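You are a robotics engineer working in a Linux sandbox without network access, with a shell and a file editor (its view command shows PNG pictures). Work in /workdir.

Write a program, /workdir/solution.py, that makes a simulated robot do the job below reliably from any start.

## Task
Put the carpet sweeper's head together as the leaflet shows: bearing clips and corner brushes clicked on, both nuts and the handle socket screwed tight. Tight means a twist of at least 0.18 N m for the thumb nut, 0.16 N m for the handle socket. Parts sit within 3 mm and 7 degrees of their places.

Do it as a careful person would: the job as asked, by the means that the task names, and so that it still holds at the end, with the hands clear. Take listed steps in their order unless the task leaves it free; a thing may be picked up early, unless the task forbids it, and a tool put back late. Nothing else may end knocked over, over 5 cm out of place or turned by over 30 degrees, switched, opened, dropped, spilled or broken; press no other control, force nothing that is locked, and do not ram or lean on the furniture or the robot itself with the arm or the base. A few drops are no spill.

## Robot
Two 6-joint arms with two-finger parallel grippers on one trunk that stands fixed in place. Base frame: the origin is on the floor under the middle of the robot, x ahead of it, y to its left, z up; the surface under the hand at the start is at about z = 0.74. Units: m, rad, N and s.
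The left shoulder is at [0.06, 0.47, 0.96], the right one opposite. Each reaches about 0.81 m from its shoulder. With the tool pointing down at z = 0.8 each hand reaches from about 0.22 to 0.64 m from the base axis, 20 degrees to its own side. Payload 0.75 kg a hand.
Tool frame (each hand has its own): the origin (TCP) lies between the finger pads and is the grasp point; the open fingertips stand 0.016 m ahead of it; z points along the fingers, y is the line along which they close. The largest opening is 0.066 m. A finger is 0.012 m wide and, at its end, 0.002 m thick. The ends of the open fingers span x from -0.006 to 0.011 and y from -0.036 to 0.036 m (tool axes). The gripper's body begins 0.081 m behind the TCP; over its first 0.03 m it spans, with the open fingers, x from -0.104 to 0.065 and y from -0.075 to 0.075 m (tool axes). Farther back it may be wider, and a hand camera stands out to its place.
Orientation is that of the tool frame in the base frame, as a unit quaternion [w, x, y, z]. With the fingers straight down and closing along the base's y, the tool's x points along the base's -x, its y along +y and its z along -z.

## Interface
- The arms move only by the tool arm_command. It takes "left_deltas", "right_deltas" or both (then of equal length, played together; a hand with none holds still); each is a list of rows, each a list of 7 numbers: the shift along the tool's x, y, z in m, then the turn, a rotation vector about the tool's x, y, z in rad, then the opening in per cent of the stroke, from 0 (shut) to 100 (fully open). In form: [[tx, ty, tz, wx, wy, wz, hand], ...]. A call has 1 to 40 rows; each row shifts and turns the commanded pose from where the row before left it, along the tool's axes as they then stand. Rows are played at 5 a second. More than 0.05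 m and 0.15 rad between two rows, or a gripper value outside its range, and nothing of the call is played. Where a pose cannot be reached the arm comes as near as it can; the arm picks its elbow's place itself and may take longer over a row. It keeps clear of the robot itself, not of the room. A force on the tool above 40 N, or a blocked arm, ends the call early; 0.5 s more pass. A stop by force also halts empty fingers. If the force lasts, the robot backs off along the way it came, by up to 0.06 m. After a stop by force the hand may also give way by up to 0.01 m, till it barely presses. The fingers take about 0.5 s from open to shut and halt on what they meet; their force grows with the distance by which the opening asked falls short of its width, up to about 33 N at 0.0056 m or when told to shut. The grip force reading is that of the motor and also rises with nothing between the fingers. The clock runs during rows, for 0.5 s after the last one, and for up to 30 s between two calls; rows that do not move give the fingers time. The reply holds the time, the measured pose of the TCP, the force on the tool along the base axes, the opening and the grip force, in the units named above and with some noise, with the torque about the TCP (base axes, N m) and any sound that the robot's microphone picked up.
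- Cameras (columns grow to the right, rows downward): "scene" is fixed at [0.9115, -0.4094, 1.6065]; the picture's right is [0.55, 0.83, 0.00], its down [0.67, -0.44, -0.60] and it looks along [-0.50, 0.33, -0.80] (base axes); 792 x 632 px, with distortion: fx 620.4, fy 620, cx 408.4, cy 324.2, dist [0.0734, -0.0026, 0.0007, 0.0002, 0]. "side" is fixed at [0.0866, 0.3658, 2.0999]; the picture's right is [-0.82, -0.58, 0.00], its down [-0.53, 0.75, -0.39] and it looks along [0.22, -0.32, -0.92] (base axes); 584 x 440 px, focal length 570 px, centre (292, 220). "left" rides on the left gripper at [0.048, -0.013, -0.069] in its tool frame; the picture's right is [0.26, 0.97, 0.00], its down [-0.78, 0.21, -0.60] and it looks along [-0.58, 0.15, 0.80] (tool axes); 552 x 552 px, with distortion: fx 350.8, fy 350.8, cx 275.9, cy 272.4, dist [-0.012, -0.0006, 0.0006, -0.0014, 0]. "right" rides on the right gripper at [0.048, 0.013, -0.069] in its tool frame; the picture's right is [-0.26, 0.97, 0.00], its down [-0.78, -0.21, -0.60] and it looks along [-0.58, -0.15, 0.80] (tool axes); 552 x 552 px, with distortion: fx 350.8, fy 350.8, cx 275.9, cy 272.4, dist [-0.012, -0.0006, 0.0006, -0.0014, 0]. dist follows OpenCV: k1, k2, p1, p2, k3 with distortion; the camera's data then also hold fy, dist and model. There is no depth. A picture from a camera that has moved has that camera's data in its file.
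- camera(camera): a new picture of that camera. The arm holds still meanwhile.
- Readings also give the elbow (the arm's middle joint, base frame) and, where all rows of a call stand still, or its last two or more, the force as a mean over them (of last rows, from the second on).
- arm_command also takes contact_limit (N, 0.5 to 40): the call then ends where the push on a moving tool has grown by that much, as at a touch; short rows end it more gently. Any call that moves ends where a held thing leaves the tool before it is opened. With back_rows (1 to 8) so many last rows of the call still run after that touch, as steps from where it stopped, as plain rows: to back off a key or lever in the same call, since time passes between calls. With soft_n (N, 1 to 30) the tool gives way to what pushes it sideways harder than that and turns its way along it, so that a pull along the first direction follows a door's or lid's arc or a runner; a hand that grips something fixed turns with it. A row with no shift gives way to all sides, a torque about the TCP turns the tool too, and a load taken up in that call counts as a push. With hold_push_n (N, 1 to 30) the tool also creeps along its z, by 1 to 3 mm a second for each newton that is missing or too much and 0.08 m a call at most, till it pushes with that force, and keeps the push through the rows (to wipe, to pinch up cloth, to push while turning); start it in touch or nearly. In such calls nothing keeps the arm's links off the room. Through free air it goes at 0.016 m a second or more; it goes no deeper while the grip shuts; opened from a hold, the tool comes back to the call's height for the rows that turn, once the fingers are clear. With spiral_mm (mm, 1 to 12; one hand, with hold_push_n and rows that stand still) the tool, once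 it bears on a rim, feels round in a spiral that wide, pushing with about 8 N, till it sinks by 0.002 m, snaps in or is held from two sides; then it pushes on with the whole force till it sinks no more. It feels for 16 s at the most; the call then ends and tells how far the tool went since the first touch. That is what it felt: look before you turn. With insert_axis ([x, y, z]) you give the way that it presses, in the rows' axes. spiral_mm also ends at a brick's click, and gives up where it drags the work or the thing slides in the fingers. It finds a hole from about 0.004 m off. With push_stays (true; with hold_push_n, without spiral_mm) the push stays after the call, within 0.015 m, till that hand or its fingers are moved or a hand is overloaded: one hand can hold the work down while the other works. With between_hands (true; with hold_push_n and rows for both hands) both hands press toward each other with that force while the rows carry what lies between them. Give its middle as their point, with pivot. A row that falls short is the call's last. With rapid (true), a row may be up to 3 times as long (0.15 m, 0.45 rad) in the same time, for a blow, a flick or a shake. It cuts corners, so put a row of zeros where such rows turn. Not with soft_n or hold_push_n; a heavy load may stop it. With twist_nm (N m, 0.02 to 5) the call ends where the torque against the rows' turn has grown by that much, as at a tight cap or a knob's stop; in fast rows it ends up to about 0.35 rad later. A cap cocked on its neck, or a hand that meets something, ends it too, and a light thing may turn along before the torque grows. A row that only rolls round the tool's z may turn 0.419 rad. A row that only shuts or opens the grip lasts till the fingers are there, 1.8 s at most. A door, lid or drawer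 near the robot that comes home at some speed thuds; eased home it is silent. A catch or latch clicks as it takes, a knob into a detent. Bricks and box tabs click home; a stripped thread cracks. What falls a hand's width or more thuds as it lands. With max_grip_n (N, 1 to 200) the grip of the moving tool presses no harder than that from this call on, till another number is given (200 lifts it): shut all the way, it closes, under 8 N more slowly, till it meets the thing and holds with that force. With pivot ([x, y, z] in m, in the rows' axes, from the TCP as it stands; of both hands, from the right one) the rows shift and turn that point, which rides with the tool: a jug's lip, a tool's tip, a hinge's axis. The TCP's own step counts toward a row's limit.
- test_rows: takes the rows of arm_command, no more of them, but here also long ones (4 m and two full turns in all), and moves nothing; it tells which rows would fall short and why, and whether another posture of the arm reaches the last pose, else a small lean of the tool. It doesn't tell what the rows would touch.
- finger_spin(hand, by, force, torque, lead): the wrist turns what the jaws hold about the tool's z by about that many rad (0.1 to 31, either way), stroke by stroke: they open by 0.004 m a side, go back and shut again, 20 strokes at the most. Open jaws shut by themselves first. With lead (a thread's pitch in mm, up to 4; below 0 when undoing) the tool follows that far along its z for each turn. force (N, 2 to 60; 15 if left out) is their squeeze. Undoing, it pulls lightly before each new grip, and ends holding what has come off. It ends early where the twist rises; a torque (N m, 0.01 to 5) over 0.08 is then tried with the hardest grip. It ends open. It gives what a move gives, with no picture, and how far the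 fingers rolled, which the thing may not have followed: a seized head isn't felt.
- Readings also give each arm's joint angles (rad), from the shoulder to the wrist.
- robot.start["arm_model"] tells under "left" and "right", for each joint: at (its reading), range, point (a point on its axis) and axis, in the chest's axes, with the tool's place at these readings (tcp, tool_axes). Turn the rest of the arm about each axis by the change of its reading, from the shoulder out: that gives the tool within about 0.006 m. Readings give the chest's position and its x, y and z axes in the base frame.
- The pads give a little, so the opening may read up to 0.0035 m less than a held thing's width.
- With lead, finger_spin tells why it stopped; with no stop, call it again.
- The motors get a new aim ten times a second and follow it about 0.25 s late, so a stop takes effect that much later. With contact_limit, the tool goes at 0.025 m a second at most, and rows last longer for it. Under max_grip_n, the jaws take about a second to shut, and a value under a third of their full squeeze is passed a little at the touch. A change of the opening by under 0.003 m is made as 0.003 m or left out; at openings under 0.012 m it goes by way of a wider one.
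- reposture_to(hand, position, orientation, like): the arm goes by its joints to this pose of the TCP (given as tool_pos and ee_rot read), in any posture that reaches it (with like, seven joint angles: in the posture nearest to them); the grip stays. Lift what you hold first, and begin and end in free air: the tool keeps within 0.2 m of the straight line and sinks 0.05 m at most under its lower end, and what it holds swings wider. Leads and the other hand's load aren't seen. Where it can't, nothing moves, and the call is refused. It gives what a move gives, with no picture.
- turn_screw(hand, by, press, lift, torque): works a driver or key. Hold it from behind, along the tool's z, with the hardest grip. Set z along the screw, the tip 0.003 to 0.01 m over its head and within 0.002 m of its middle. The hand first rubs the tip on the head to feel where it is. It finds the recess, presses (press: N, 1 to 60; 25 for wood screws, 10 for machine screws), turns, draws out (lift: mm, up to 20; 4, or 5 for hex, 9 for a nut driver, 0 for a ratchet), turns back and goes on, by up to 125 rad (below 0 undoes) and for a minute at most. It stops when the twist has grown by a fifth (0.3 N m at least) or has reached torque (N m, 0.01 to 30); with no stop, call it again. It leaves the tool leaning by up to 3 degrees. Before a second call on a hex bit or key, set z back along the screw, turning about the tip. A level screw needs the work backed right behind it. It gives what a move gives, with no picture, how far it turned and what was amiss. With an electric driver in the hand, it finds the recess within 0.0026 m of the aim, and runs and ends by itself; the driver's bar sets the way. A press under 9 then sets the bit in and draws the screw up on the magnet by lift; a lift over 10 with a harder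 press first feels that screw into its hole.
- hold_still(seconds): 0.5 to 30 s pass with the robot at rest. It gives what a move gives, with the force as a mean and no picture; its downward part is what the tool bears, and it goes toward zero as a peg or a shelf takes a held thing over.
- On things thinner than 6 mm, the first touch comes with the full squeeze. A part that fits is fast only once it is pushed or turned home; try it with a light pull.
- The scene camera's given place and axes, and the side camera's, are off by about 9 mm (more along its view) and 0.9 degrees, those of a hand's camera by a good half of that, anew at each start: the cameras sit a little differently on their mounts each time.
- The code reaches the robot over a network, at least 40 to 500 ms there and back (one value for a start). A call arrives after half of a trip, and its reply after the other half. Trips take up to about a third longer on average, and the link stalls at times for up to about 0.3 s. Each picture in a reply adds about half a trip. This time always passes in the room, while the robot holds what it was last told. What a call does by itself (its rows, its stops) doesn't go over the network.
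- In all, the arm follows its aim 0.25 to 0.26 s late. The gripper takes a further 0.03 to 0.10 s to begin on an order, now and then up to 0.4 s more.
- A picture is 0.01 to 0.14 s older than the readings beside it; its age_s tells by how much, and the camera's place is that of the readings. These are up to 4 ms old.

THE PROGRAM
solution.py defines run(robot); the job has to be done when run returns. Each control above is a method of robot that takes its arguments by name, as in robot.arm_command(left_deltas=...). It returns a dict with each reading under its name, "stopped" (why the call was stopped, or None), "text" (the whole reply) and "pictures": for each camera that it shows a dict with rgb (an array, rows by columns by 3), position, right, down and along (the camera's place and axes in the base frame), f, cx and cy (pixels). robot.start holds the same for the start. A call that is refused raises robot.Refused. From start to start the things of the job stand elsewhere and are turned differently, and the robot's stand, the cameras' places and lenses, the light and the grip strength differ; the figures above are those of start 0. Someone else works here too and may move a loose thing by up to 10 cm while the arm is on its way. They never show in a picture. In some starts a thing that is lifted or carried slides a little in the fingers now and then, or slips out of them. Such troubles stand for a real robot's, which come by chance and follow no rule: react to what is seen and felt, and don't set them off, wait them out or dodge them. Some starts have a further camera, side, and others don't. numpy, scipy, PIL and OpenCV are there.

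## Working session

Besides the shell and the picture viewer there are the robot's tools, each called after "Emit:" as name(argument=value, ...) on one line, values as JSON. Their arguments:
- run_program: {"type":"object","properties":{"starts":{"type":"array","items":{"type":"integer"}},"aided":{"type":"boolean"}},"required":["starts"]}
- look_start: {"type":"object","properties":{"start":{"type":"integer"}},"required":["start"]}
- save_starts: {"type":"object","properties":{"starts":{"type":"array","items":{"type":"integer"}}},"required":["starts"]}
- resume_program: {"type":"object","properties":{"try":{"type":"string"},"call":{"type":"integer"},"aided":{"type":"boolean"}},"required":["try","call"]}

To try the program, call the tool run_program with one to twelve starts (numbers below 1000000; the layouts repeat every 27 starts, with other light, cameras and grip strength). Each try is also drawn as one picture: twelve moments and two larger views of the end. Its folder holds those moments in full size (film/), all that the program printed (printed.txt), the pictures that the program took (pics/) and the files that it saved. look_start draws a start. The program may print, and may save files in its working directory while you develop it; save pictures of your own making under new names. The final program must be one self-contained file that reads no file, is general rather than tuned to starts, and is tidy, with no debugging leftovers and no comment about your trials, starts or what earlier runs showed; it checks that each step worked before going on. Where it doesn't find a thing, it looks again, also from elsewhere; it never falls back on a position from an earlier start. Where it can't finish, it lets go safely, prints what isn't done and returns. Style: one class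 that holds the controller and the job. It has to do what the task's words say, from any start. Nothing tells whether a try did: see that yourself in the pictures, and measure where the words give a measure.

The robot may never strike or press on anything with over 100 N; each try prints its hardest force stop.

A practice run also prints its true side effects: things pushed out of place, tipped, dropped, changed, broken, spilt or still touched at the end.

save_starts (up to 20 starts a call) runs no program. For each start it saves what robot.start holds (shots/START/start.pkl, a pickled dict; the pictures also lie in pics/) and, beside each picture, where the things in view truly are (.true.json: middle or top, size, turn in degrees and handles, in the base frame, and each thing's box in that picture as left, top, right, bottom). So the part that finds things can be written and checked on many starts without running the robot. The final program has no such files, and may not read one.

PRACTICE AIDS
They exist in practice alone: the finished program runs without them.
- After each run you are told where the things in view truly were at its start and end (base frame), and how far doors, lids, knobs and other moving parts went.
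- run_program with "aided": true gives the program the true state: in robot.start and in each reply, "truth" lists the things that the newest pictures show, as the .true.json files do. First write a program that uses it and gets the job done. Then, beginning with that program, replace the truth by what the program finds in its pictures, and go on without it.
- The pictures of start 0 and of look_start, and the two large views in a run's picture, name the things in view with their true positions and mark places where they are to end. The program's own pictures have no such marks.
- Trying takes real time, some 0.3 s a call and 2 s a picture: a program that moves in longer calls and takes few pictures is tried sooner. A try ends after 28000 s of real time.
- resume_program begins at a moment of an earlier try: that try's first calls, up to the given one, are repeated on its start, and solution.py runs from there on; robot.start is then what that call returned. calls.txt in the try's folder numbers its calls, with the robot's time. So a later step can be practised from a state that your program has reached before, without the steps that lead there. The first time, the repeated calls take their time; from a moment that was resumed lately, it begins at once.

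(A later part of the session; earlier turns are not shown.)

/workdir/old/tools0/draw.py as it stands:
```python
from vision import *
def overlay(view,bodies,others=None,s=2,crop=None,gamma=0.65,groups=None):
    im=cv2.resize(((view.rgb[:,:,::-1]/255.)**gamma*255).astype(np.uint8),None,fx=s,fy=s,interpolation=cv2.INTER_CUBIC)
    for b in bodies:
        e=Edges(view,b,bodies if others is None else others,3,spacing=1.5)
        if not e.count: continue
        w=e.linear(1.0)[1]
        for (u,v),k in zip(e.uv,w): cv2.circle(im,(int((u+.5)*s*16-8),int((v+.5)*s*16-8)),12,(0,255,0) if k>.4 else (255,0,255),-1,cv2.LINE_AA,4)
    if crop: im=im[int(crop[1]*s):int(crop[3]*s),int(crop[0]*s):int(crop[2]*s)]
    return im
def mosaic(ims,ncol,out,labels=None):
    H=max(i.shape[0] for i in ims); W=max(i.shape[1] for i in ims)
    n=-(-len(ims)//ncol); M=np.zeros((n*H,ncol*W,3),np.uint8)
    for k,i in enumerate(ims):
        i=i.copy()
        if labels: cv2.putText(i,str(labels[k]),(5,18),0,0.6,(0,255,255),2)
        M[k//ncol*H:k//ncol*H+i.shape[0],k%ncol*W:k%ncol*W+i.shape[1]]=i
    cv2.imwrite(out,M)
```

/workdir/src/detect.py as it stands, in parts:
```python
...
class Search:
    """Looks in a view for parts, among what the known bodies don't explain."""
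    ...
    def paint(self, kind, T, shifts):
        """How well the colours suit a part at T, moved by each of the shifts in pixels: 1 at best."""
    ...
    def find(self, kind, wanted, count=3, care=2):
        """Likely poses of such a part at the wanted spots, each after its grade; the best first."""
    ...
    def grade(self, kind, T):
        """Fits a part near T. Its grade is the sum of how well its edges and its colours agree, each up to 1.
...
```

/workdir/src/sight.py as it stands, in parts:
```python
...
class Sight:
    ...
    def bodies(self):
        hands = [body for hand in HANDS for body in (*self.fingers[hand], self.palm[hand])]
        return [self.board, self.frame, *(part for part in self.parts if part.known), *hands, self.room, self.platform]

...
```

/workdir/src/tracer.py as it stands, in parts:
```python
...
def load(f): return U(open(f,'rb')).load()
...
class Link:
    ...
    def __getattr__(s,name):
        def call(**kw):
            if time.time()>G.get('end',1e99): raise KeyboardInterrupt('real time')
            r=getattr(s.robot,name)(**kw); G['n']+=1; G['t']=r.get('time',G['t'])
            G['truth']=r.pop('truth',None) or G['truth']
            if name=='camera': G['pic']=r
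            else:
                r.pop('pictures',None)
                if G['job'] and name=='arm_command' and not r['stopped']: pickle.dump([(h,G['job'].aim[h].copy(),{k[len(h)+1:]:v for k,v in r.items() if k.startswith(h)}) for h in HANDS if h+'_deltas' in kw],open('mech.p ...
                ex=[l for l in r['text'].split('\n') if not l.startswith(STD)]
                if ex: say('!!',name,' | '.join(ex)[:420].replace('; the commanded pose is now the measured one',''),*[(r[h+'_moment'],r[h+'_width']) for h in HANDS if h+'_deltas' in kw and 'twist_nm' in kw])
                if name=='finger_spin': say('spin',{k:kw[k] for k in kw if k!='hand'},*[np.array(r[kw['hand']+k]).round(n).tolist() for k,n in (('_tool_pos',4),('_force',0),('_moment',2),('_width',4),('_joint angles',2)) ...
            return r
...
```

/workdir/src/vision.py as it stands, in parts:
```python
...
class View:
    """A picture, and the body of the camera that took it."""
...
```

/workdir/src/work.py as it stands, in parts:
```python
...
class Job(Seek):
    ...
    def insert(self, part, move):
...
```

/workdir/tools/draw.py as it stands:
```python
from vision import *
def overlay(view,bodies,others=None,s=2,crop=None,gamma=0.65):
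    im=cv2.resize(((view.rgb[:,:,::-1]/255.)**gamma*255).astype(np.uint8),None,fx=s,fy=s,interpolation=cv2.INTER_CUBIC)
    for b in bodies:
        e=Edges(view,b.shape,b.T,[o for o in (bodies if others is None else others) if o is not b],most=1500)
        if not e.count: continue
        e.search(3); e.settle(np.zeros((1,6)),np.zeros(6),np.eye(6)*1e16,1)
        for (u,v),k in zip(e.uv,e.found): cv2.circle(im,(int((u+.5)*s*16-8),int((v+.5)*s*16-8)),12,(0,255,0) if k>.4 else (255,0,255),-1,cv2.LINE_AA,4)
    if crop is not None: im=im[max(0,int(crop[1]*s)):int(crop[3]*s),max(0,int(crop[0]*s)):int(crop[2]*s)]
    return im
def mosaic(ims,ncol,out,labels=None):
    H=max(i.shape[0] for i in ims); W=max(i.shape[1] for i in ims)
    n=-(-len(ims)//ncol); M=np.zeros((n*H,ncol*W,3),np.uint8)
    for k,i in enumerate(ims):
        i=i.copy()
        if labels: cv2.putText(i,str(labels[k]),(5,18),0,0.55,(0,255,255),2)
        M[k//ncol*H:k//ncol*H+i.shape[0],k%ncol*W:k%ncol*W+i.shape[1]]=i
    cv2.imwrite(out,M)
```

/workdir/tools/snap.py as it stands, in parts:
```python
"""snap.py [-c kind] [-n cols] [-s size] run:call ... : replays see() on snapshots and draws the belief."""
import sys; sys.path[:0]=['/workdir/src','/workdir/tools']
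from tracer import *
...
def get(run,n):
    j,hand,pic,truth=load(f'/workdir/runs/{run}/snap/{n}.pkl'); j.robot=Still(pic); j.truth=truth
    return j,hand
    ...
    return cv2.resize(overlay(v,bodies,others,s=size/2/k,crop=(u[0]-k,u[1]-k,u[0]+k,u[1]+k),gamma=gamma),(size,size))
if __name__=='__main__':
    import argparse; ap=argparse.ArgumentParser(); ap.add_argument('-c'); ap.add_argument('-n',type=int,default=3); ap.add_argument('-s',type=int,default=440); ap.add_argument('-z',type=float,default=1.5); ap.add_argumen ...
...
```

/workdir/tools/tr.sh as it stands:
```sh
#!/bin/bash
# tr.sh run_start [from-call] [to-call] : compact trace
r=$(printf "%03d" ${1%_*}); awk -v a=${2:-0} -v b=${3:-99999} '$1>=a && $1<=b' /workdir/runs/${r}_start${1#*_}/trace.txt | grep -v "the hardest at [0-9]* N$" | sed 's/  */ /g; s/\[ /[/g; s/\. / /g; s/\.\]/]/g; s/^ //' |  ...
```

```bash
cd /workdir; W=150 tools/tr.sh 37_104 255 300 | grep -v "^[0-9]* [0-9]* *stock"; echo; W=150 tools/tr.sh 37_132 160 200
```

```text
255 383 shift r miss [1.2 0.6 3.6] F [-7 -4 10] w39.2 [1.2 0.6 2.6] [0.1 -0.2 -0.1]
256 383 see r b0.00 f0.68 roller s0.00 err [1 0.6 2.4] [0.1 -0.2 -0 ] in hand [3.5 -0 10.7]
256 383 feel right roller@[0 1 30]t0 [0 0 28] 0.0027 0.0030
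258 391 shift r miss [0.7 1.4 3.4] F [-6 -4 8] w39.2 [0.7 1.5 2.3] [0.2 -0.1 -0 ]
259 391 see r b0.00 f0.68 roller s0.00 err [0.8 1.7 2.3] [0.2 -0.1 0 ] in hand [3.5 -0 10.7]
260 392 shift r miss [0.6 0.9 1.1] F [2 2 -6] w39.2 [0.7 0.9 14.6] [0.1 -0.4 0.2]
261 392 see r b0.47 f0.70 roller s0.00 err [0.9 1 14.8] [0.1 -0.4 0.1] in hand [3.5 -0 10.7]
262 393 shift r miss [0.8 -0.1 1.8] F [0 1 -1] w39.2 [0.8 -0.2 15.3] [-0.1 -0.3 0.1]
263 393 see r b0.46 f0.67 roller s0.00 err [0.8 -0.3 15.2] [-0.1 -0.3 0.1] in hand [3.5 -0 10.7]
264 395 shift r miss [-0.5 -1.4 -2.9] F [3 1 2] w39.2 [-0.6 -1.5 6.4] [-0.2 0.4 -0.1]
265 396 shift r miss [-0.2 -1.1 2 ] F [-4 -3 11] w39.2 [-0.3 -1.1 2.4] [-0.1 0.3 -0.1]
266 397 shift r miss [0.4 -0.5 3.1] F [-11 -9 11] w39.2 [0.4 -0.5 2.1] [-0 0.2 0.1]
267 397 see r b0.00 f0.69 roller s0.00 err [0.8 -0.2 2.1] [0 0.2 0.1] in hand [3.5 -0 10.7]
267 397 feel right roller@[-0 -0 30]t0 [0 0 28] 0.0022 0.0020
269 405 shift r miss [1 0.5 3.1] F [1 0 12] w39.2 [1 0.6 2.1] [0.2 -0.1 0 ]
270 405 see r b0.00 f0.70 roller s0.00 err [0.6 0.5 2 ] [0.2 -0.1 0.1] in hand [3.5 -0 10.7]
270 405 feel right roller@[-0 0 30]t0 [0 0 28] 0.0023 0.0030
272 413 shift r miss [0.2 0.4 2.9] F [-8 -6 9] w39.2 [0.2 0.5 1.9] [0.1 -0.2 -0 ]
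273 413 see r b0.00 f0.66 roller s0.00 err [0.1 0.4 1.9] [0.1 -0.2 0 ] in hand [3.5 -0 10.7]
274 414 shift r miss [-0.6 0.1 -1 ] F [0 0 -7] w39.2 [-0.6 0.1 12.5] [0 0 0.1]
275 414 see r b0.53 f0.69 roller s0.00 err [-0.4 -0.2 12.7] [-0 0 -0] in hand [3.5 -0 10.7]
276 416 shift r miss [-0.3 -0.4 -1.6] F [2 2 3] w39.2 [-0.4 -0.4 5.1] [0.1 0 -0.1]
277 418 shift r miss [-0.3 -1.2 3.1] F [-7 -5 11] w39.2 [-0.3 -1.3 2.2] [-0.2 0 -0.1]
278 418 see r b0.00 f0.67 roller s0.00 err [-0.5 -1.4 2.1] [-0.2 0 -0.1] in hand [3.5 -0 10.7]
278 418 feel right roller@[-1 -1 30]t0 [0 0 28] 0.0025 0.0020
280 426 shift r miss [0.4 1 3 ] F [-10 -7 8] w39.2 [0.4 1 2 ] [0.1 -0.3 -0 ]
281 426 see r b0.00 f0.68 roller s0.00 err [0.5 1 1.8] [0.1 -0.3 0 ] in hand [3.5 -0 10.7]
281 426 feel right roller@[-0 1 30]t0 [0 0 28] 0.0021 0.0030
283 433 shift r miss [1 0.6 3 ] F [-3 -3 11] w39.2 [1.1 0.6 2 ] [0.1 -0.1 0.1]
284 433 see r b0.00 f0.69 roller s0.00 err [0.9 0.6 1.9] [0.1 -0.1 0.1] in hand [3.5 -0 10.7]
284 433 TROUBLE the roller does not go in
284 433 withdraw
286 437 shift r miss [-0.8 -0.1 -1.3] F [-0 -1 -7] w39.2 [-0.5 0.5 36 ] [0.2 0.3 0.2]
288 438 see r b0.60 f0.70 roller s0.00 err [-0.4 0.6 36.7] [0.2 0.3 0.1] in hand [3.5 -0 10.7]
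288 438 put_away right roller@[-1 1 64]t0
288 438 put roller@[-1 1 64]t0 r>[60 -310 25]
291 442 see r b0.77 f0.72 roller s0.00 [61.4 -309 57.3] t0 in hand [3.5 -0 10.7]
292 444 shift r miss [0 -0 0.3] F [3 0 2] w39.2 
293 444 see r b0.74 f0.76 roller s0.00 [60 -310.1 30.1] t0 in hand [3.5 -0 10.7]
294 445 shift r miss [0.5 -0.3 2.4] F [-6 2 7] w39.2 
294 445 release roller@[60 -310 27]t0 r>[60 -310 25]
295 446 grip r 50.0 -> 50.2
296 449 shift r miss [0.6 0.3 0.5] F [-0 0 -6] w50.2 
297 449 see r b0.76 f0.72 roller s0.85 [60.5 -311.2 26.7] t1 wheel:0.38
297 449 seek None
297 449 install roller [0 0 28]
297 449 plan roller@[60 -311 27]t1 r>[-0 0 28]SEAT lean 1 0 goal tilt 0 cpu 0.0
297 449 pick roller@[60 -311 27]t1 r>[-0 0 28]SEAT
300 451 see r b0.74 f0.72 roller s0.83 [60.4 -311.6 26.7] t1 wheel:0.26

160 321 see r b0.00 f0.64 roller s0.00 err [0.1 0.5 2.8] [0.1 -0 -0 ] in hand [3.2 -0 10.2]
161 323 shift r miss [0.8 0.2 -0.2] F [0 0 -6] w39.4 [0.9 0.3 13.3] [0 -0.1 -0.2]
162 323 see r b0.37 f0.70 roller s0.00 err [0.9 0.4 13.8] [0.1 -0.1 -0.1] in hand [3.2 -0 10.2]
163 324 shift r miss [0.4 0.6 2.1] F [11 6 -4] w39.4 [0.4 0.7 15.6] [0.2 -0.2 -0.1]
164 324 see r b0.39 f0.68 roller s0.00 err [0.1 0.2 15.2] [0.1 -0.1 -0.1] in hand [3.2 -0 10.2]
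165 327 shift r miss [-1.2 -1.5 -2.3] F [4 2 3] w39.4 [-1.3 -1.5 6.9] [-0.2 0.2 -0.2]
166 329 shift r miss [-0.9 -1.4 1.7] F [-4 -2 10] w39.4 [-1 -1.5 2.6] [-0.1 0.1 -0.3]
167 330 shift r miss [0.4 -0.4 3.7] F [-12 -9 10] w39.4 [0.3 -0.4 2.7] [0 -0 -0.3]
168 330 see r b0.00 f0.64 roller s0.00 err [0.4 -0.3 2.7] [0 -0.1 -0.3] in hand [3.2 -0 10.2]
168 330 feel right roller@[-0 -0 30]t0 [0 0 28] 0.0027 0.0020
170 339 shift r miss [0.1 0.7 3.6] F [-11 -6 8] w39.4 [0.1 0.7 2.6] [0.2 -0.1 -0.1]
171 339 see r b0.00 f0.65 roller s0.00 err [0.3 0.8 2.6] [0.2 -0.1 -0.2] in hand [3.2 -0 10.2]
171 339 feel right roller@[-0 1 30]t0 [0 0 28] 0.0029 0.0030
173 348 shift r miss [0 -0.2 3.6] F [-10 -7 10] w39.4 [0.1 -0.2 2.6] [0.1 -0.2 -0 ]
174 348 see r b0.00 f0.69 roller s0.00 err [0 -0 2.5] [0.1 -0.2 -0.1] in hand [3.2 -0 10.2]
175 350 shift r miss [0 -0.4 0.5] F [0 -1 -7] w39.4 [0 -0.3 14 ] [0.1 -0.2 -0.1]
176 350 see r b0.67 f0.71 roller s0.00 err [-0 -0.1 14.3] [0.1 -0.2 -0.2] in hand [3.2 -0 10.2]
177 353 shift r miss [-0.6 -0.6 -1.2] F [2 0 2] w39.4 [-0.7 -0.7 7.1] [-0.1 0.1 -0.2]
178 354 shift r miss [-0.1 -0.3 1.6] F [2 1 10] w39.4 [-0 -0.3 2.8] [-0 -0.1 0.1]
179 356 shift r miss [0 -0.2 3.8] F [-8 -4 8] w39.4 [0.1 -0.2 2.8] [-0 -0.1 0.1]
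180 356 see r b0.00 f0.67 roller s0.00 err [-0.1 -0.1 2.5] [-0 -0.2 0.1] in hand [3.2 -0 10.2]
180 356 feel right roller@[-1 -0 30]t0 [0 0 28] 0.0026 0.0020
182 365 shift r miss [0.2 -0.1 3.4] F [-10 -7 9] w39.4 [0.3 -0.1 2.4] [0.2 -0.2 0 ]
183 365 see r b0.00 f0.67 roller s0.00 err [0.1 -0.1 2.3] [0.2 -0.2 -0 ] in hand [3.2 -0 10.2]
183 365 feel right roller@[-0 -0 30]t0 [0 0 28] 0.0026 0.0030
185 374 shift r miss [0.9 0.7 3.2] F [-12 -7 8] w39.4 [0.9 0.8 2.2] [0.3 -0.3 -0.3]
186 374 see r b0.00 f0.66 roller s0.00 err [0.6 0.8 2.2] [0.3 -0.3 -0.3] in hand [3.2 -0 10.2]
186 374 TROUBLE the roller does not go in
186 374 withdraw
188 379 shift r miss [0.1 -0.1 0.3] F [0 0 -6] w39.4 [0.6 0.6 37.6] [0.2 -0.3 -0.3]
190 380 see r b0.72 f0.69 roller s0.00 err [0.9 0.5 38.3] [0.3 -0.4 -0.2] in hand [3.2 -0 10.2]
190 380 put_away right roller@[1 0 66]t1
190 380 put roller@[1 0 66]t1 r>[60 -310 25]
193 385 see r b0.73 f0.71 roller s0.00 [59.8 -307.4 57.2] t1 in hand [3.2 -0 10.2]
194 388 shift r miss [-0.5 -0.5 -0.3] F [3 0 3] w39.4 
195 388 see r b0.74 f0.74 roller s0.00 [59.2 -310.4 29.4] t0 in hand [3.2 -0 10.2]
196 390 shift r miss [0.8 -0.4 2.6] F [-9 1 8] w39.4 
196 390 release roller@[61 -310 27]t0 r>[60 -310 25]
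197 392 grip r 50.0 -> 50.3
198 395 shift r miss [0.4 -0.1 1.2] F [-2 0 -5] w50.3 
199 395 see r b0.74 f0.71 roller s0.86 [60.6 -311.4 26.8] t1 wheel:0.38
199 395 seek None
199 395 install roller [0 0 28]
199 395 plan roller@[61 -311 27]t1 r>[0 0 28]SEAT lean 1 0 goal tilt 0 cpu 0.0
199 395 pick roller@[61 -311 27]t1 r>[0 0 28]SEAT
```

```bash
cd /workdir; W=150 tools/tr.sh 37_104 735 835; echo; W=150 tools/tr.sh 37_118 720 750;  echo; W=150 tools/tr.sh 37_102 750 775
```

```text
735 1040 shift r miss [1.9 -3.2 5.9] F [-15 -22 15] w16.6 [1.9 -3.3 13.5] [-0.4 0.2 0 ]
736 1040 see r b0.58 f0.64 brush s0.50 err [1.4 -3.5 13.3] [0.1 0.1 0.2] in hand [5.9 -0.2 14 ]
736 1040 feel right brush@[-78 124 39]t0 [-80 127 26] 0.0133 0.0030
738 1049 shift r miss [1.2 -2.1 6 ] F [-6 -10 13] w16.6 [1.1 -2.1 13.9] [-0.2 0.2 -0 ]
739 1049 see r b0.72 f0.62 brush s0.47 err [1 -2.2 13.9] [-0.2 0.3 0 ] in hand [5.9 -0.2 14 ]
740 1050 shift r miss [1.1 -2.2 -0.6] F [-8 -12 4] w16.6 [1 -2.3 13.9] [-0.2 0.3 -0.2]
741 1050 see r b0.73 f0.64 brush s0.49 err [0.9 -2.3 14 ] [-0.5 0.4 -0.1] in hand [6 -0.2 13.9]
742 1051 shift r miss [1.2 0 0.6] F [11 13 -3] w16.6 [1.1 0.1 15.1] [0.1 0 -0.1]
743 1051 see r b0.83 f0.63 brush s0.45 err [1 0.1 15.2] [0.1 0.2 -0.1] in hand [6 -0.2 13.9]
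744 1052 shift r miss [0.2 0.6 5.6] F [2 0 16] w16.6 [0.2 0.7 14.8] [0.3 0.1 -0.1]
745 1052 see r b0.82 f0.61 brush s0.49 err [0.1 0.4 15.1] [-0.2 0.4 -0.1] in hand [6.2 -0.2 13.8]
745 1052 feel right brush@[-79 129 41]t0 [-80 127 26] 0.0152 0.0020
747 1060 shift r miss [-0.6 0.2 6 ] F [-10 -12 12] w16.6 [-0.7 0.2 14.8] [-0 0.1 -0 ]
748 1060 see r b0.73 f0.64 brush s0.49 err [-0.9 -0 14.9] [-0.3 0.3 0 ] in hand [6.3 -0.2 13.7]
748 1060 feel right brush@[-80 128 41]t0 [-80 127 26] 0.0151 0.0030
750 1069 shift r miss [0.9 -1.1 6 ] F [-12 -16 13] w16.7 [0.9 -1.2 14.4] [-0.4 0.1 -0.1]
751 1069 see r b0.59 f0.64 brush s0.47 err [0.7 -1.4 14.4] [-0.1 0.1 -0 ] in hand [6.2 -0.2 13.7]
752 1070 shift r miss [0.6 -1.4 0.2] F [-11 -15 3] w16.7 [0.6 -1.4 14.7] [-0.1 0.2 -0 ]
753 1070 see r b0.59 f0.62 brush s0.47 err [0.6 -1.4 14.7] [-0.1 0.3 -0 ] in hand [6.2 -0.2 13.7]
754 1071 shift r miss [1 -0.9 0.3] F [-11 -16 4] w16.7 [0.9 -0.9 14.9] [-0.1 0.3 -0.2]
755 1071 see r b0.60 f0.63 brush s0.48 err [0.9 -0.9 14.8] [-0.1 0.3 -0.1] in hand [6.2 -0.2 13.7]
756 1072 shift r miss [1.1 -0.9 5.9] F [-4 -7 16] w16.7 [1.1 -0.9 14.7] [-0.1 0.1 -0.3]
757 1072 see r b0.60 f0.63 brush s0.46 err [0.9 -0.9 14.7] [-0 0.1 -0.2] in hand [6.2 -0.2 13.7]
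757 1072 feel right brush@[-78 127 41]t0 [-80 127 26] 0.0148 0.0020
759 1081 shift r miss [0.4 0.2 6.1] F [-14 -18 12] w16.7 [0.4 0.2 15 ] [0 0 0.2]
760 1081 see r b0.60 f0.64 brush s0.47 err [0.3 0 15 ] [-0 0.1 0.2] in hand [6.2 -0.2 13.7]
760 1081 feel right brush@[-79 128 41]t0 [-80 127 26] 0.0150 0.0030
762 1089 shift r miss [1.2 -1.3 5.9] F [-13 -16 12] w16.7 [1.2 -1.3 14.5] [-0.1 -0 -0.1]
763 1089 see r b0.62 f0.62 brush s0.51 err [1.5 -1 14.3] [2.5 -0.7 0 ] in hand [5.7 -0.2 13.8]
764 1090 shift r miss [1.6 -0.6 1.1] F [-9 -14 3] w16.7 [1.7 -0.6 15.6] [-0 -0 0.2]
765 1090 see r b0.81 f0.63 brush s0.48 err [1.7 -0.6 15.3] [-0 0.1 0.2] in hand [5.7 -0.2 13.8]
766 1091 shift r miss [1.7 -0.4 0.9] F [2 2 0] w16.7 [1.7 -0.4 15.4] [-0.1 -0 0.1]
767 1091 see r b0.83 f0.61 brush s0.47 err [1.7 -0.4 15.4] [-0.2 0.1 0.1] in hand [5.8 -0.1 13.8]
768 1093 shift r miss [1.9 -0.5 4.9] F [4 2 19] w16.7 [1.9 -0.5 14.2] [-0.1 0 -0.1]
769 1093 see r b0.82 f0.65 brush s0.49 err [1.6 -0.7 14.4] [-0.2 0.1 -0 ] in hand [5.8 -0.1 13.8]
769 1093 feel right brush@[-78 128 40]t0 [-80 127 26] 0.0144 0.0020
771 1101 shift r miss [1.1 -0.7 6 ] F [-7 -11 14] w16.7 [1.1 -0.7 14.3] [-0.1 -0 -0.1]
772 1101 see r b0.81 f0.64 brush s0.48 err [0.8 -0.9 14.3] [0 -0 -0.1] in hand [5.8 -0.1 13.9]
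772 1101 feel right brush@[-78 128 40]t0 [-80 127 26] 0.0143 0.0030
774 1109 shift r miss [0.2 0.2 6 ] F [-9 -12 12] w16.7 [0.3 0.2 14.8] [-0.2 -0.2 -0.1]
775 1109 see r b0.83 f0.62 brush s0.49 err [0.2 0.3 14.8] [-0.2 -0.1 -0.1] in hand [5.9 -0.1 13.9]
775 1109 TROUBLE the brush does not go in
775 1109 withdraw
777 1112 shift r miss [0.6 1 0.1] F [-0 -1 -6] w16.7 [0.7 1.1 44.9] [-0.2 0.2 -0.1]
779 1113 see r b0.83 f0.63 brush s0.52 err [0.9 1.5 45.7] [2.3 -0.5 -0.1] in hand [5.8 -0.1 13.7] comb:0.42
779 1113 put_away right brush@[-78 130 72]t2
779 1113 put brush@[-78 130 72]t2 r>[38 -170 11]
782 1118 see r b0.77 f0.80 brush s0.40 [38 -169.7 35.5] t0 in hand [5.8 -0.1 13.7]
783 1120 shift r miss [0.2 0.3 1 ] F [2 1 3] w16.7 
784 1120 see r b0.76 f0.80 brush s0.42 [38 -169.9 17.1] t0 in hand [5.9 -0 13.6]
785 1121 shift r miss [0.1 -0 6.1] F [-3 1 12] w16.7 
785 1121 release brush@[38 -170 16]t0 r>[38 -170 11]
786 1122 grip r 28.0 -> 27.7
787 1125 shift r miss [1.2 0.3 -0.1] F [1 1 -6] w27.7 
788 1125 see r b0.76 f0.81 brush s0.54 [39.2 -165.5 17.3] t2 pan:0.39
788 1125 seek None
788 1125 install brush [-80 127 26]
788 1125 plan brush@[39 -166 17]t2 r>[-79 128 26]SEAT lean 2 0 goal tilt 0 cpu 0.3
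788 1125 pick brush@[39 -166 17]t2 r>[-79 128 26]SEAT
791 1128 see r b0.76 f0.81 brush s0.64 [39.7 -165.2 16.5] t4 wheel:0.41
792 1129 shift r miss [1.6 1.1 0.8] F [2 1 3] w33.7 
793 1129 see r b0.76 f0.80 brush s0.67 [39.9 -164.8 14.9] t8
794 1131 shift r miss [-0 -0.6 0.8] F [11 2 -4] w33.7 
795 1131 see r b0.79 f0.80 brush s0.71 [40.5 -164.6 12.8] t10
796 1132 shift r miss [0.6 -0.3 0.8] F [10 3 -5] w33.7 
797 1132 see r b0.78 f0.78 brush s0.71 [40.7 -164.5 12.5] t10
798 1133 grip r 0.0 -> 16.7
799 1135 shift r miss [-1.4 0.1 -1.2] F [-1 0 -5] w16.7 
799 1135 insert brush@[39 -165 36]t9 r>[-79 128 26]SEAT
802 1139 see r b0.80 f0.61 brush s0.59 err [1.2 1.3 34.5] [0.3 -0.2 0.2] in hand [3.2 0.2 16.5]
803 1141 shift r miss [0.9 1.1 1.1] F [2 2 4] w16.6 [1 1.3 15.6] [0.4 -0.2 0.2]
804 1141 see r b0.69 f0.58 brush s0.56 err [0.7 1 15.6] [0.4 0 0.2] in hand [3.2 0.2 16.4]
805 1142 shift r miss [0.6 -1.1 -1.9] F [-3 -6 2] w16.6 [0.6 -1.1 12.6] [-0.1 -0 0.2]
806 1142 see r b0.75 f0.55 brush s0.54 err [0.7 -1 12.7] [-0.1 0 0.2] in hand [3.2 0.3 16.4]
807 1144 shift r miss [0.2 -0.4 -0.6] F [2 2 4] w16.6 [0.3 -0.4 6.1] [-0.1 -0.1 0.1]
808 1145 shift r miss [-0.2 -0.2 2.8] F [1 -1 8] w16.6 [-0.2 -0.3 3.8] [-0.1 -0.2 0.1]
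809 1145 see r b0.73 f0.56 brush s0.55 err [0 -0.1 3.8] [0 -0.5 -0 ] in hand [3.2 0.3 16.3]
810 1145 see r b0.74 f0.58 brush s0.56 err [0.1 -0.1 3.8] [0 -0.7 -0.1] in hand [3.2 0.4 16.2] comb:0.37
810 1145 release brush@[-80 128 30]t1 r>[-79 128 26]SEAT 
811 1147 grip r 28.0 -> 27.6
812 1149 shift r miss [0.5 0.8 2.3] F [-1 -1 -4] w27.6 
813 1149 see r b0.74 f0.60 brush s0.65 err [-0.4 -0.1 3.6] [0.1 -0.7 -0 ]
813 1149 TROUBLE the brush does not sit right
813 1149 withdraw
815 1151 seek None
815 1151 install brush [-80 127 26]
815 1151 plan brush@[-80 128 30]t1 r>[-80 128 26]SEAT lean 1 0 goal tilt 0 cpu 0.3
815 1151 pick brush@[-80 128 30]t1 r>[-80 128 26]SEAT
818 1154 see r b0.73 f0.67 brush s0.73 err [0.2 0.1 2.6] [-0.7 1.6 -0.4] wheel:0.37
819 1155 shift r miss [-0.5 0.1 -0.4] F [-10 -11 2] w33.5 
820 1155 see r b0.76 f0.68 brush s0.73 err [0.4 0.1 1.8] [-0.7 2.6 -0.9] pan:0.44
821 1157 shift r miss [-0.9 0.2 0.7] F [-7 -8 3] w33.5 
822 1157 see r b0.79 f0.70 brush s0.71 err [0.6 0.1 1.4] [-0.7 2.9 -1.5] pan:0.40
823 1158 shift r miss [-0.7 0.6 0.6] F [-9 -10 3] w33.5 
824 1158 see r b0.79 f0.69 brush s0.70 err [0.6 0.1 1.2] [-0.7 3.1 -2 ] pan:0.41
825 1159 grip r 0.0 -> 16.7
826 1161 shift r miss [0.1 -0.1 -0.6] F [-1 -1 -6] w16.7 [0.6 0.7 35.6] [-0.7 3.1 -1.6]
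826 1161 insert brush@[-79 128 62]t3 r>[-80 128 26]SEAT
829 1164 see r b0.74 f0.65 brush s0.64 err [1.2 0.8 35 ] [-0.5 0.5 -0.1] in hand [3.4 -0.1 16.4]
830 1166 shift r miss [1.2 0.8 1.1] F [1 2 3] w16.7 [1.1 0.8 15.6] [-0.1 0.2 -0.1]
831 1166 see r b0.68 f0.65 brush s0.62 err [1.1 0.6 15.3] [-0.2 0.3 -0.1] in hand [3.3 -0.2 16.5] roller:0.43 comb:0.38
832 1167 shift r miss [-0.7 -0.7 -2.8] F [9 10 -4] w16.7 [-0.7 -0.8 11.7] [-0.3 0.1 -0 ]
833 1167 see r b0.70 f0.62 brush s0.66 err [-0.6 -0.6 11.7] [-0.4 0.1 -0 ] in hand [3.2 -0.2 16.6] comb:0.45
834 1168 shift r miss [-0.6 -0.4 3.4] F [-6 -7 7] w16.7 [-0.6 -0.4 9 ] [-0.3 -0.1 -0.1]
835 1168 see r b0.67 f0.63 brush s0.63 err [-0.7 -0.6 9 ] [-0.3 -0.1 0 ] in hand [3.2 -0.2 16.7]
835 1168 feel right brush@[-80 127 35]t0 [-80 127 26] 0.0091 0.0020

720 1098 grip l 44.0 -> 44.5
721 1100 shift l miss [0.1 -1.1 0.6] F [-2 1 -6] w44.5 
722 1100 see l b0.81 f0.00 hood s0.78 [-16.3 275.7 24.5] t0
722 1100 plan hood@[-16 276 24]t0 r>[-1 -0 52]SEAT lean 45 45 goal tilt 0 cpu 0.5
722 1100 pick hood@[-16 276 24]t0 r>[-1 -0 52]SEAT
726 1113 see r b0.30 f0.00 hood s0.45 [-16.3 278.7 21.8] t2
727 1114 shift r miss [0.6 2.6 4.8] F [-9 -14 6] w50.1 
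728 1114 see r b0.03 f0.00 hood s0.57 [-16.2 278.6 21.4] t2
729 1116 shift r miss [1.1 5.6 16.4] F [2 6 9] w50.2 
730 1116 see r b0.07 f0.00 hood s0.58 [-16.2 278.6 21.1] t2
731 1118 shift r miss [2.2 4.2 16.5] F [5 12 13] w50.2 
732 1118 see r b0.08 f0.00 hood s0.58 [-16.1 278.5 20.8] t3
733 1119 grip r 0.0 -> 0.0
733 1119 TROUBLE the hood was missed
733 1119 withdraw
735 1121 grip r 8.0 -> 8.1
736 1122 seek [-16 279 21]
740 1134 see l b0.75 f0.73 roller:0.43 comb:0.43
740 1134 stock cpu 0.4 hood[-36 306 25]:1.65
740 1134 examine hood [-36 306 25]
743 1138 see l b0.66 f0.78 
743 1138 adopt hood [-36 306 24] 
743 1138 install hood [0 0 52]
743 1138 plan hood@[-36 306 24]t0 l>[-18 278 24] lean 0 0 goal tilt 0 cpu 0.6
743 1138 pick hood@[-36 306 24]t0 l>[-18 278 24]
746 1143 see l b0.81 f0.00 hood s0.80 [-35.6 305.8 24.5] t0
747 1145 shift l miss [1 -0.4 1.3] F [1 -1 3] w50.1 
748 1145 see l b0.81 f0.00 hood s0.79 [-35.6 305.9 24.5] t0
749 1147 shift l miss [0.7 0 -0 ] F [2 -1 3] w50.1 
750 1147 see l b0.76 f0.00 hood s0.78 [-35.6 306 24.5] t0

752 1278 roll True [-9.3, -5.7, -1.7] [0.22, -0.05, 0.0] q6 2.64 w 0.0251 12.3
753 1279 grip r 40.0 -> 40.3
754 1280 shift r miss [-0.3 0.1 0.8] F [0 1 -5] w40.3 
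756 1284 see r b0.80 f0.75 
756 1284 stroke True [2.4 -0.1 2.9] [0.1 -0.3 -4 ] s0.72 [([0.533, -0.159, 0.84], 101.0)]
757 1286 shift r miss [-1.5 -1.6 -4.5] F [-13 -9 -1] w40.3 
758 1286 see r b0.79 f0.76 
759 1288 shift r miss [1.1 0.8 3.3] F [-1 -0 -4] w40.3 
760 1288 see r b0.80 f0.72 
761 1290 grip r 0.0 -> 25.1
762 1292 !! reposture_to stopped (right hand): the held thing left the tool
764 1297 roll True [8.0, 5.0, 0.3] [-0.04, 0.07, 0.02] q6 2.65 w 0.0 7.5
765 1298 grip r 40.0 -> 40.0
766 1299 shift r miss [-0.5 -0.5 -1.7] F [16 10 -1] w40.0 
768 1302 see r b0.81 f0.78 
768 1302 stroke True [2.6 -0 2.5] [0.1 -0.1 -4 ] s0.70 [([0.533, -0.158, 0.84], 100.0)]
769 1305 shift r miss [-0.7 -0.8 -2.4] F [-8 -6 1] w40.0 
770 1305 see r b0.79 f0.73 
771 1306 shift r miss [0.1 0.4 -0.7] F [1 1 -4] w40.0 
772 1306 see r b0.80 f0.73 
773 1309 grip r 0.0 -> 26.0
```

```bash
cd /workdir; cat tools/snap.py; cat > tools/pickstat.py <<'F'
import sys,re,glob; sys.path.insert(0,'/workdir/src')
from tracer import *
def replay(run,n):
    job,hand,pic,truth=load(f'{run}/snap/{n}.pkl')
    job.picture=lambda h: View(pic['pictures'][h],job.lens[h])
    return job,hand,job.see(hand),truth
if __name__=='__main__':
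  for run in sorted(glob.glob('/workdir/runs/037_*'))[int(sys.argv[1])::2]:
    L=open(run+'/trace.txt').read().split('\n'); want=False
    for l in L:
        w=l.split()
        if len(w)>2 and w[2]=='pick': want=True
        elif want and len(w)>2 and w[2]=='see':
            want=False; job,hand,view,_=replay(run,int(w[0])); p=job.focus; t=time.process_time()
            s=Search(view,[b for b in job.bodies() if b is not p])
            g,T=s.grade(p.kind,p.T); pa=s.paint(p.kind,p.T,np.zeros((1,2)))[0]; t1=time.process_time()-t
            f=s.find(p.kind,lambda P:np.linalg.norm((P-p.T[:3,3])[...,:2],axis=-1)<p.shape.radius+.025,1,3)
            b=f[0] if f else (0,p.T)
            print(run[-3:],w[0],p.kind,'placed',int(view.placed),'sup %.2f paint %.2f grade %.2f best %.2f'%(p.support or 0,pa,g,b[0]),'d %.0f'%(1e3*math.dist(b[1][:3,3],p.T[:3,3])),'ang %.0f'%np.degrees(np.arccos(np.clip(b[1][:3,2]@p.T[:3,2],-1,1))),'cpu %.1f %.1f'%(t1,time.process_time()-t),flush=True)
F
(OMP_NUM_THREADS=1 python tools/pickstat.py 0 > v/ps0.txt 2>&1 &  OMP_NUM_THREADS=1 python tools/pickstat.py 1 > v/ps1.txt 2>&1; wait); cat v/ps0.txt v/ps1.txt > v/ps.txt; wc -l v/ps.txt; python - <<'F'
import numpy as np,collections
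R=collections.defaultdict(list)
for l in open('/workdir/v/ps.txt'):
    w=l.split()
    try: R[w[2]].append((float(w[6]),float(w[8]),float(w[10]),float(w[12])-float(w[10]),float(w[-1]),int(w[4])))
    except: print(l)
for k,v in R.items():
    v=np.array(v); print(k,len(v),'sup',np.sort(v[:,0])[[0,1,2,len(v)//2]],'paint',np.sort(v[:,1])[[0,1,2,len(v)//2]],'better',np.sort(v[:,3])[::-1][:4].round(2),'cpu',v[:,4].mean().round(1),'unplaced',(v[:,5]==0).sum())
F
```

```text
"""snap.py [-c kind] [-n cols] [-s size] run:call ... : replays see() on snapshots and draws the belief."""
import sys; sys.path[:0]=['/workdir/src','/workdir/tools']
from tracer import *
from draw import *
class Still:
    def __init__(s,r): s.r=r
    def camera(s,camera): return s.r
def get(run,n):
    j,hand,pic,truth=load(f'/workdir/runs/{run}/snap/{n}.pkl'); j.robot=Still(pic); j.truth=truth
    return j,hand
def name(a):
    run,n=a.split(':'); r,s=run.split('_'); return f'{int(r):03d}_start{s}',n
def crop(v,bodies,others,P,r,size,gamma=.65):
    u=v.project(P); k=r*v.f[0]/math.dist(P,v.T[:3,3]); u=np.clip(u,k,552-k) if k<276 else np.array([276,276]); k=min(k,276)
    return cv2.resize(overlay(v,bodies,others,s=size/2/k,crop=(u[0]-k,u[1]-k,u[0]+k,u[1]+k),gamma=gamma),(size,size))
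if __name__=='__main__':
    import argparse; ap=argparse.ArgumentParser(); ap.add_argument('-c'); ap.add_argument('-n',type=int,default=3); ap.add_argument('-s',type=int,default=440); ap.add_argument('-z',type=float,default=1.5); ap.add_argument('-r',action='store_true'); ap.add_argument('-g',type=float,default=.65); ap.add_argument('a',nargs='+'); A=ap.parse_args()
    ims=[];lab=[]
    for a in A.a:
        run,ns=name(a)
        for n in ns.split(','):
            j,h=get(run,n); v=j.see(h); B=[b for b in j.bodies() if b.kind not in('room','platform','palm')]; D=[] if A.r else B
            if A.c:
                p=j.load(h) or j.focus if A.c=='focus' else min((p for p in j.parts if p.kind==A.c and p.known),key=lambda p:np.abs(v.project(p.T[:3,3])-276).max())
                ims.append(crop(v,D,j.bodies(),p.T[:3,3],p.shape.radius*A.z,A.s,A.g))
            else: ims.append(overlay(v,D,j.bodies(),s=A.s/552,gamma=A.g))
            lab.append(f'{run[8:]}:{n}')
    mosaic(ims,min(A.n,len(ims)),'/workdir/v/a.png',lab)
303 v/ps.txt
socket 19 sup [0.68 0.69 0.69 0.74] paint [0.4  0.45 0.46 0.58] better [0.06 0.01 0.01 0.  ] cpu 0.6 unplaced 0
brush 33 sup [0.62 0.64 0.65 0.73] paint [0.18 0.44 0.49 0.61] better [0.23 0.04 0.02 0.01] cpu 0.4 unplaced 0
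nut 37 sup [0.63 0.65 0.66 0.74] paint [0.57 0.65 0.69 0.83] better [0.02 0.02 0.02 0.02] cpu 0.6 unplaced 0
roller 12 sup [0.8  0.81 0.82 0.82] paint [0.09 0.15 0.15 0.16] better [-0.32 -0.35 -0.45 -0.5 ] cpu 0.4 unplaced 0
clip 65 sup [0.76 0.77 0.77 0.79] paint [0.59 0.6  0.61 0.84] better [0.03 0.02 0.02 0.02] cpu 0.8 unplaced 0
wheel 40 sup [0.59 0.6  0.61 0.68] paint [0.42 0.43 0.48 0.59] better [0.03 0.03 0.02 0.02] cpu 0.5 unplaced 0
pan 43 sup [0.52 0.54 0.55 0.62] paint [0.5  0.51 0.51 0.83] better [0.01 0.01 0.01 0.01] cpu 1.2 unplaced 0
comb 20 sup [0.67 0.68 0.71 0.78] paint [0.25 0.28 0.31 0.39] better [ 0.02 -0.05 -0.05 -0.07] cpu 0.5 unplaced 0
hood 24 sup [0.45 0.78 0.79 0.82] paint [0.13 0.18 0.18 0.51] better [0.66 0.01 0.   0.  ] cpu 0.8 unplaced 4
yoke 10 sup [0.71 0.73 0.74 0.75] paint [0.26 0.29 0.31 0.35] better [-0.31 -0.33 -0.37 -0.38] cpu 0.9 unplaced 0
```

```bash
cd /workdir; grep brush v/ps.txt | sort -k9 -n | head -2; W=150 tools/tr.sh 37_104 | grep -n "brush" | grep -v "shift" | head -24
```

```text
104 140 brush placed 1 sup 0.65 paint 0.18 grade 0.86 best 0.87 d 2 ang 7 cpu 0.3 0.6
104 818 brush placed 1 sup 0.73 paint 0.44 grade 0.97 best 1.01 d 19 ang 2 cpu 0.3 0.5
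14:14 27 examine brush [-225 -194 11]
16:17 33 adopt brush [-225 -194 10] 
46:50 87 stock cpu 1.0 brush[-167 -453 5]:1.16
47:50 87 examine brush [-167 -453 5]
51:59 102 adopt brush [-168 -451 7] 
107:119 192 plan brush@[-225 -194 11]t0 r>[-178 -202 11] lean 0 0 goal tilt 0 cpu 0.5
108:119 192 pick brush@[-225 -194 11]t0 r>[-178 -202 11]
109:122 199 see r b0.69 f0.75 brush s0.77 [-225 -193.5 11 ] t0
111:124 201 see r b0.70 f0.82 brush s0.76 [-225 -193.7 11 ] t0
113:126 202 see r b0.69 f0.85 brush s0.73 [-224.9 -193.7 11 ] t0
116:128 205 put brush@[-225 -194 35]t0 r>[-178 -202 11]
117:131 209 see r b0.72 f0.00 brush s0.64 [-176.9 -202.7 34.7] t3 in hand [4.3 -0.1 15.5]
119:133 211 see r b0.76 f0.00 brush s0.63 [-176.9 -201.8 16.7] t0 in hand [4.2 -0.2 15.7]
121:134 213 release brush@[-178 -202 11]t0 r>[-178 -202 11]
124:137 216 see r b0.72 f0.00 brush s0.69 [-177.6 -202.3 11 ] t0
125:137 216 plan brush@[-168 -451 8]t20 r>[-106 -322 11] lean 6 15 goal tilt 0 cpu 0.4
126:137 216 pick brush@[-168 -451 8]t20 r>[-106 -322 11]
127:140 222 see r b0.74 f0.70 brush s0.65 [-168.1 -450.4 7.8] t18
129:142 224 see r b0.74 f0.00 brush s0.66 [-168.3 -451.2 8 ] t15
131:144 225 see r b0.73 f0.00 brush s0.68 [-168.1 -451.4 8 ] t14
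133:146 226 see r b0.71 f0.00 brush s0.63 [-168.1 -451.5 8 ] t14
136:148 229 put brush@[-169 -451 32]t14 r>[-106 -322 11]
137:151 234 see r b0.72 f0.00 brush s0.59 [-106.9 -323 36.8] t0 in hand [3.8 -0.1 14.7]
139:153 236 see r b0.72 f0.00 brush s0.56 [-104.3 -321.8 16.7] t0 in hand [3.9 -0.1 14.6]
```

```bash
cd /workdir; W=150 tools/tr.sh 37_104 150 160 | grep -v stock; W=150 tools/tr.sh 37_104 715 735 | grep -v shift; python tools/snap.py -c focus -z 1.3 -n 5 -s 300 37_104:140,146,151,153,157,736,784,788,797,802
```

```text
151 234 see r b0.72 f0.00 brush s0.59 [-106.9 -323 36.8] t0 in hand [3.8 -0.1 14.7]
152 236 shift r miss [1.6 0.2 0.6] F [-3 -1 3] w16.9 
153 236 see r b0.72 f0.00 brush s0.56 [-104.3 -321.8 16.7] t0 in hand [3.9 -0.1 14.6]
154 238 shift r miss [1 1.1 1.5] F [-0 -0 6] w16.9 
154 238 release brush@[-105 -321 12]t1 r>[-106 -322 11]
155 239 grip r 28.0 -> 27.9
156 241 shift r miss [-0 0.8 -0.3] F [-0 -1 -5] w27.9 
157 241 see r b0.72 f0.00 brush s0.65 [-104.1 -321.1 11.1] t0
157 241 plan nut@[-223 51 7]t0 r>[-178 -330 7] lean 15 15 goal tilt 0 cpu 0.4
157 241 pick nut@[-223 51 7]t0 r>[-178 -330 7]
717 1014 see r b0.77 f0.80 brush s0.73 [-177.8 -202.2 11 ] t0
719 1015 see r b0.78 f0.85 brush s0.73 [-177.7 -202.2 11 ] t0
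721 1017 see r b0.80 f0.86 brush s0.68 [-177.7 -202.4 11 ] t0
722 1018 grip r 0.0 -> 16.7
723 1020 insert brush@[-178 -202 35]t0 r>[-80 128 26]SEAT
726 1025 see r b0.74 f0.66 brush s0.64 err [1.6 0.1 34 ] [-2.7 0.5 -0.2] in hand [3.6 -0.1 15.1] wheel:0.40
728 1027 see r b0.82 f0.64 brush s0.68 err [0.6 1.2 20.3] [0 -0.6 0 ] in hand [3.6 -0.1 15.2]
730 1028 see r b0.63 f0.66 brush s0.69 err [1.1 0.2 18.1] [6 -1.8 0.1] in hand [3.3 -0.2 15.1]
733 1032 see r b0.70 f0.63 brush s0.48 err [0.8 -3.8 13.5] [-0.9 0.2 0.1] in hand [6 -0.2 13.9]
733 1032 feel right brush@[-79 124 39]t1 [-80 127 26] 0.0138 0.0020
```

View /workdir/v/a.png

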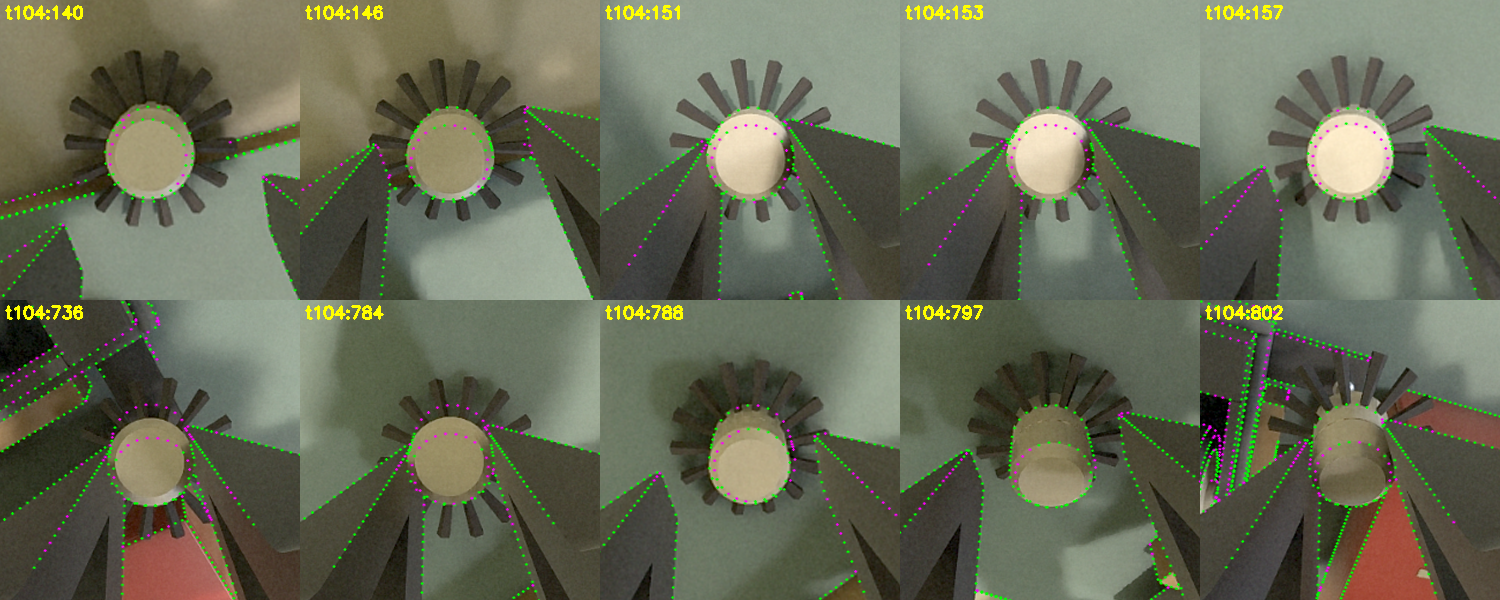

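```bash
cd /workdir; W=170 tools/tr.sh 37_104 723 735; python tools/snap.py -c focus -z 2 -n 4 -s 375 37_104:726,728,730,733
```

```text
723 1020 shift r miss [-0.6 0.2 -0.5] F [-1 -0 -7] w16.7 
723 1020 insert brush@[-178 -202 35]t0 r>[-80 128 26]SEAT
726 1025 see r b0.74 f0.66 brush s0.64 err [1.6 0.1 34 ] [-2.7 0.5 -0.2] in hand [3.6 -0.1 15.1] wheel:0.40
727 1027 shift r miss [0.6 1 5.9] F [8 11 1] w16.7 [0.8 1.1 20.4] [0.2 -0.5 0.1]
728 1027 see r b0.82 f0.64 brush s0.68 err [0.6 1.2 20.3] [0 -0.6 0 ] in hand [3.6 -0.1 15.2]
729 1028 shift r miss [0.9 0.1 3.6] F [-1 -2 10] w16.7 [1 0.2 18.1] [0.3 -0.1 0 ]
730 1028 see r b0.63 f0.66 brush s0.69 err [1.1 0.2 18.1] [6 -1.8 0.1] in hand [3.3 -0.2 15.1]
731 1030 shift r miss [1.1 -1.2 2 ] F [-10 -13 8] w16.7 [1.2 -1.1 14.1] [0.2 -0 0.2]
732 1032 shift r miss [1.5 -1.2 4.1] F [-4 -7 13] w16.6 [1.6 -1.2 12.2] [0.1 -0.1 0.1]
733 1032 see r b0.70 f0.63 brush s0.48 err [0.8 -3.8 13.5] [-0.9 0.2 0.1] in hand [6 -0.2 13.9]
733 1032 feel right brush@[-79 124 39]t1 [-80 127 26] 0.0138 0.0020
735 1040 shift r miss [1.9 -3.2 5.9] F [-15 -22 15] w16.6 [1.9 -3.3 13.5] [-0.4 0.2 0 ]
```

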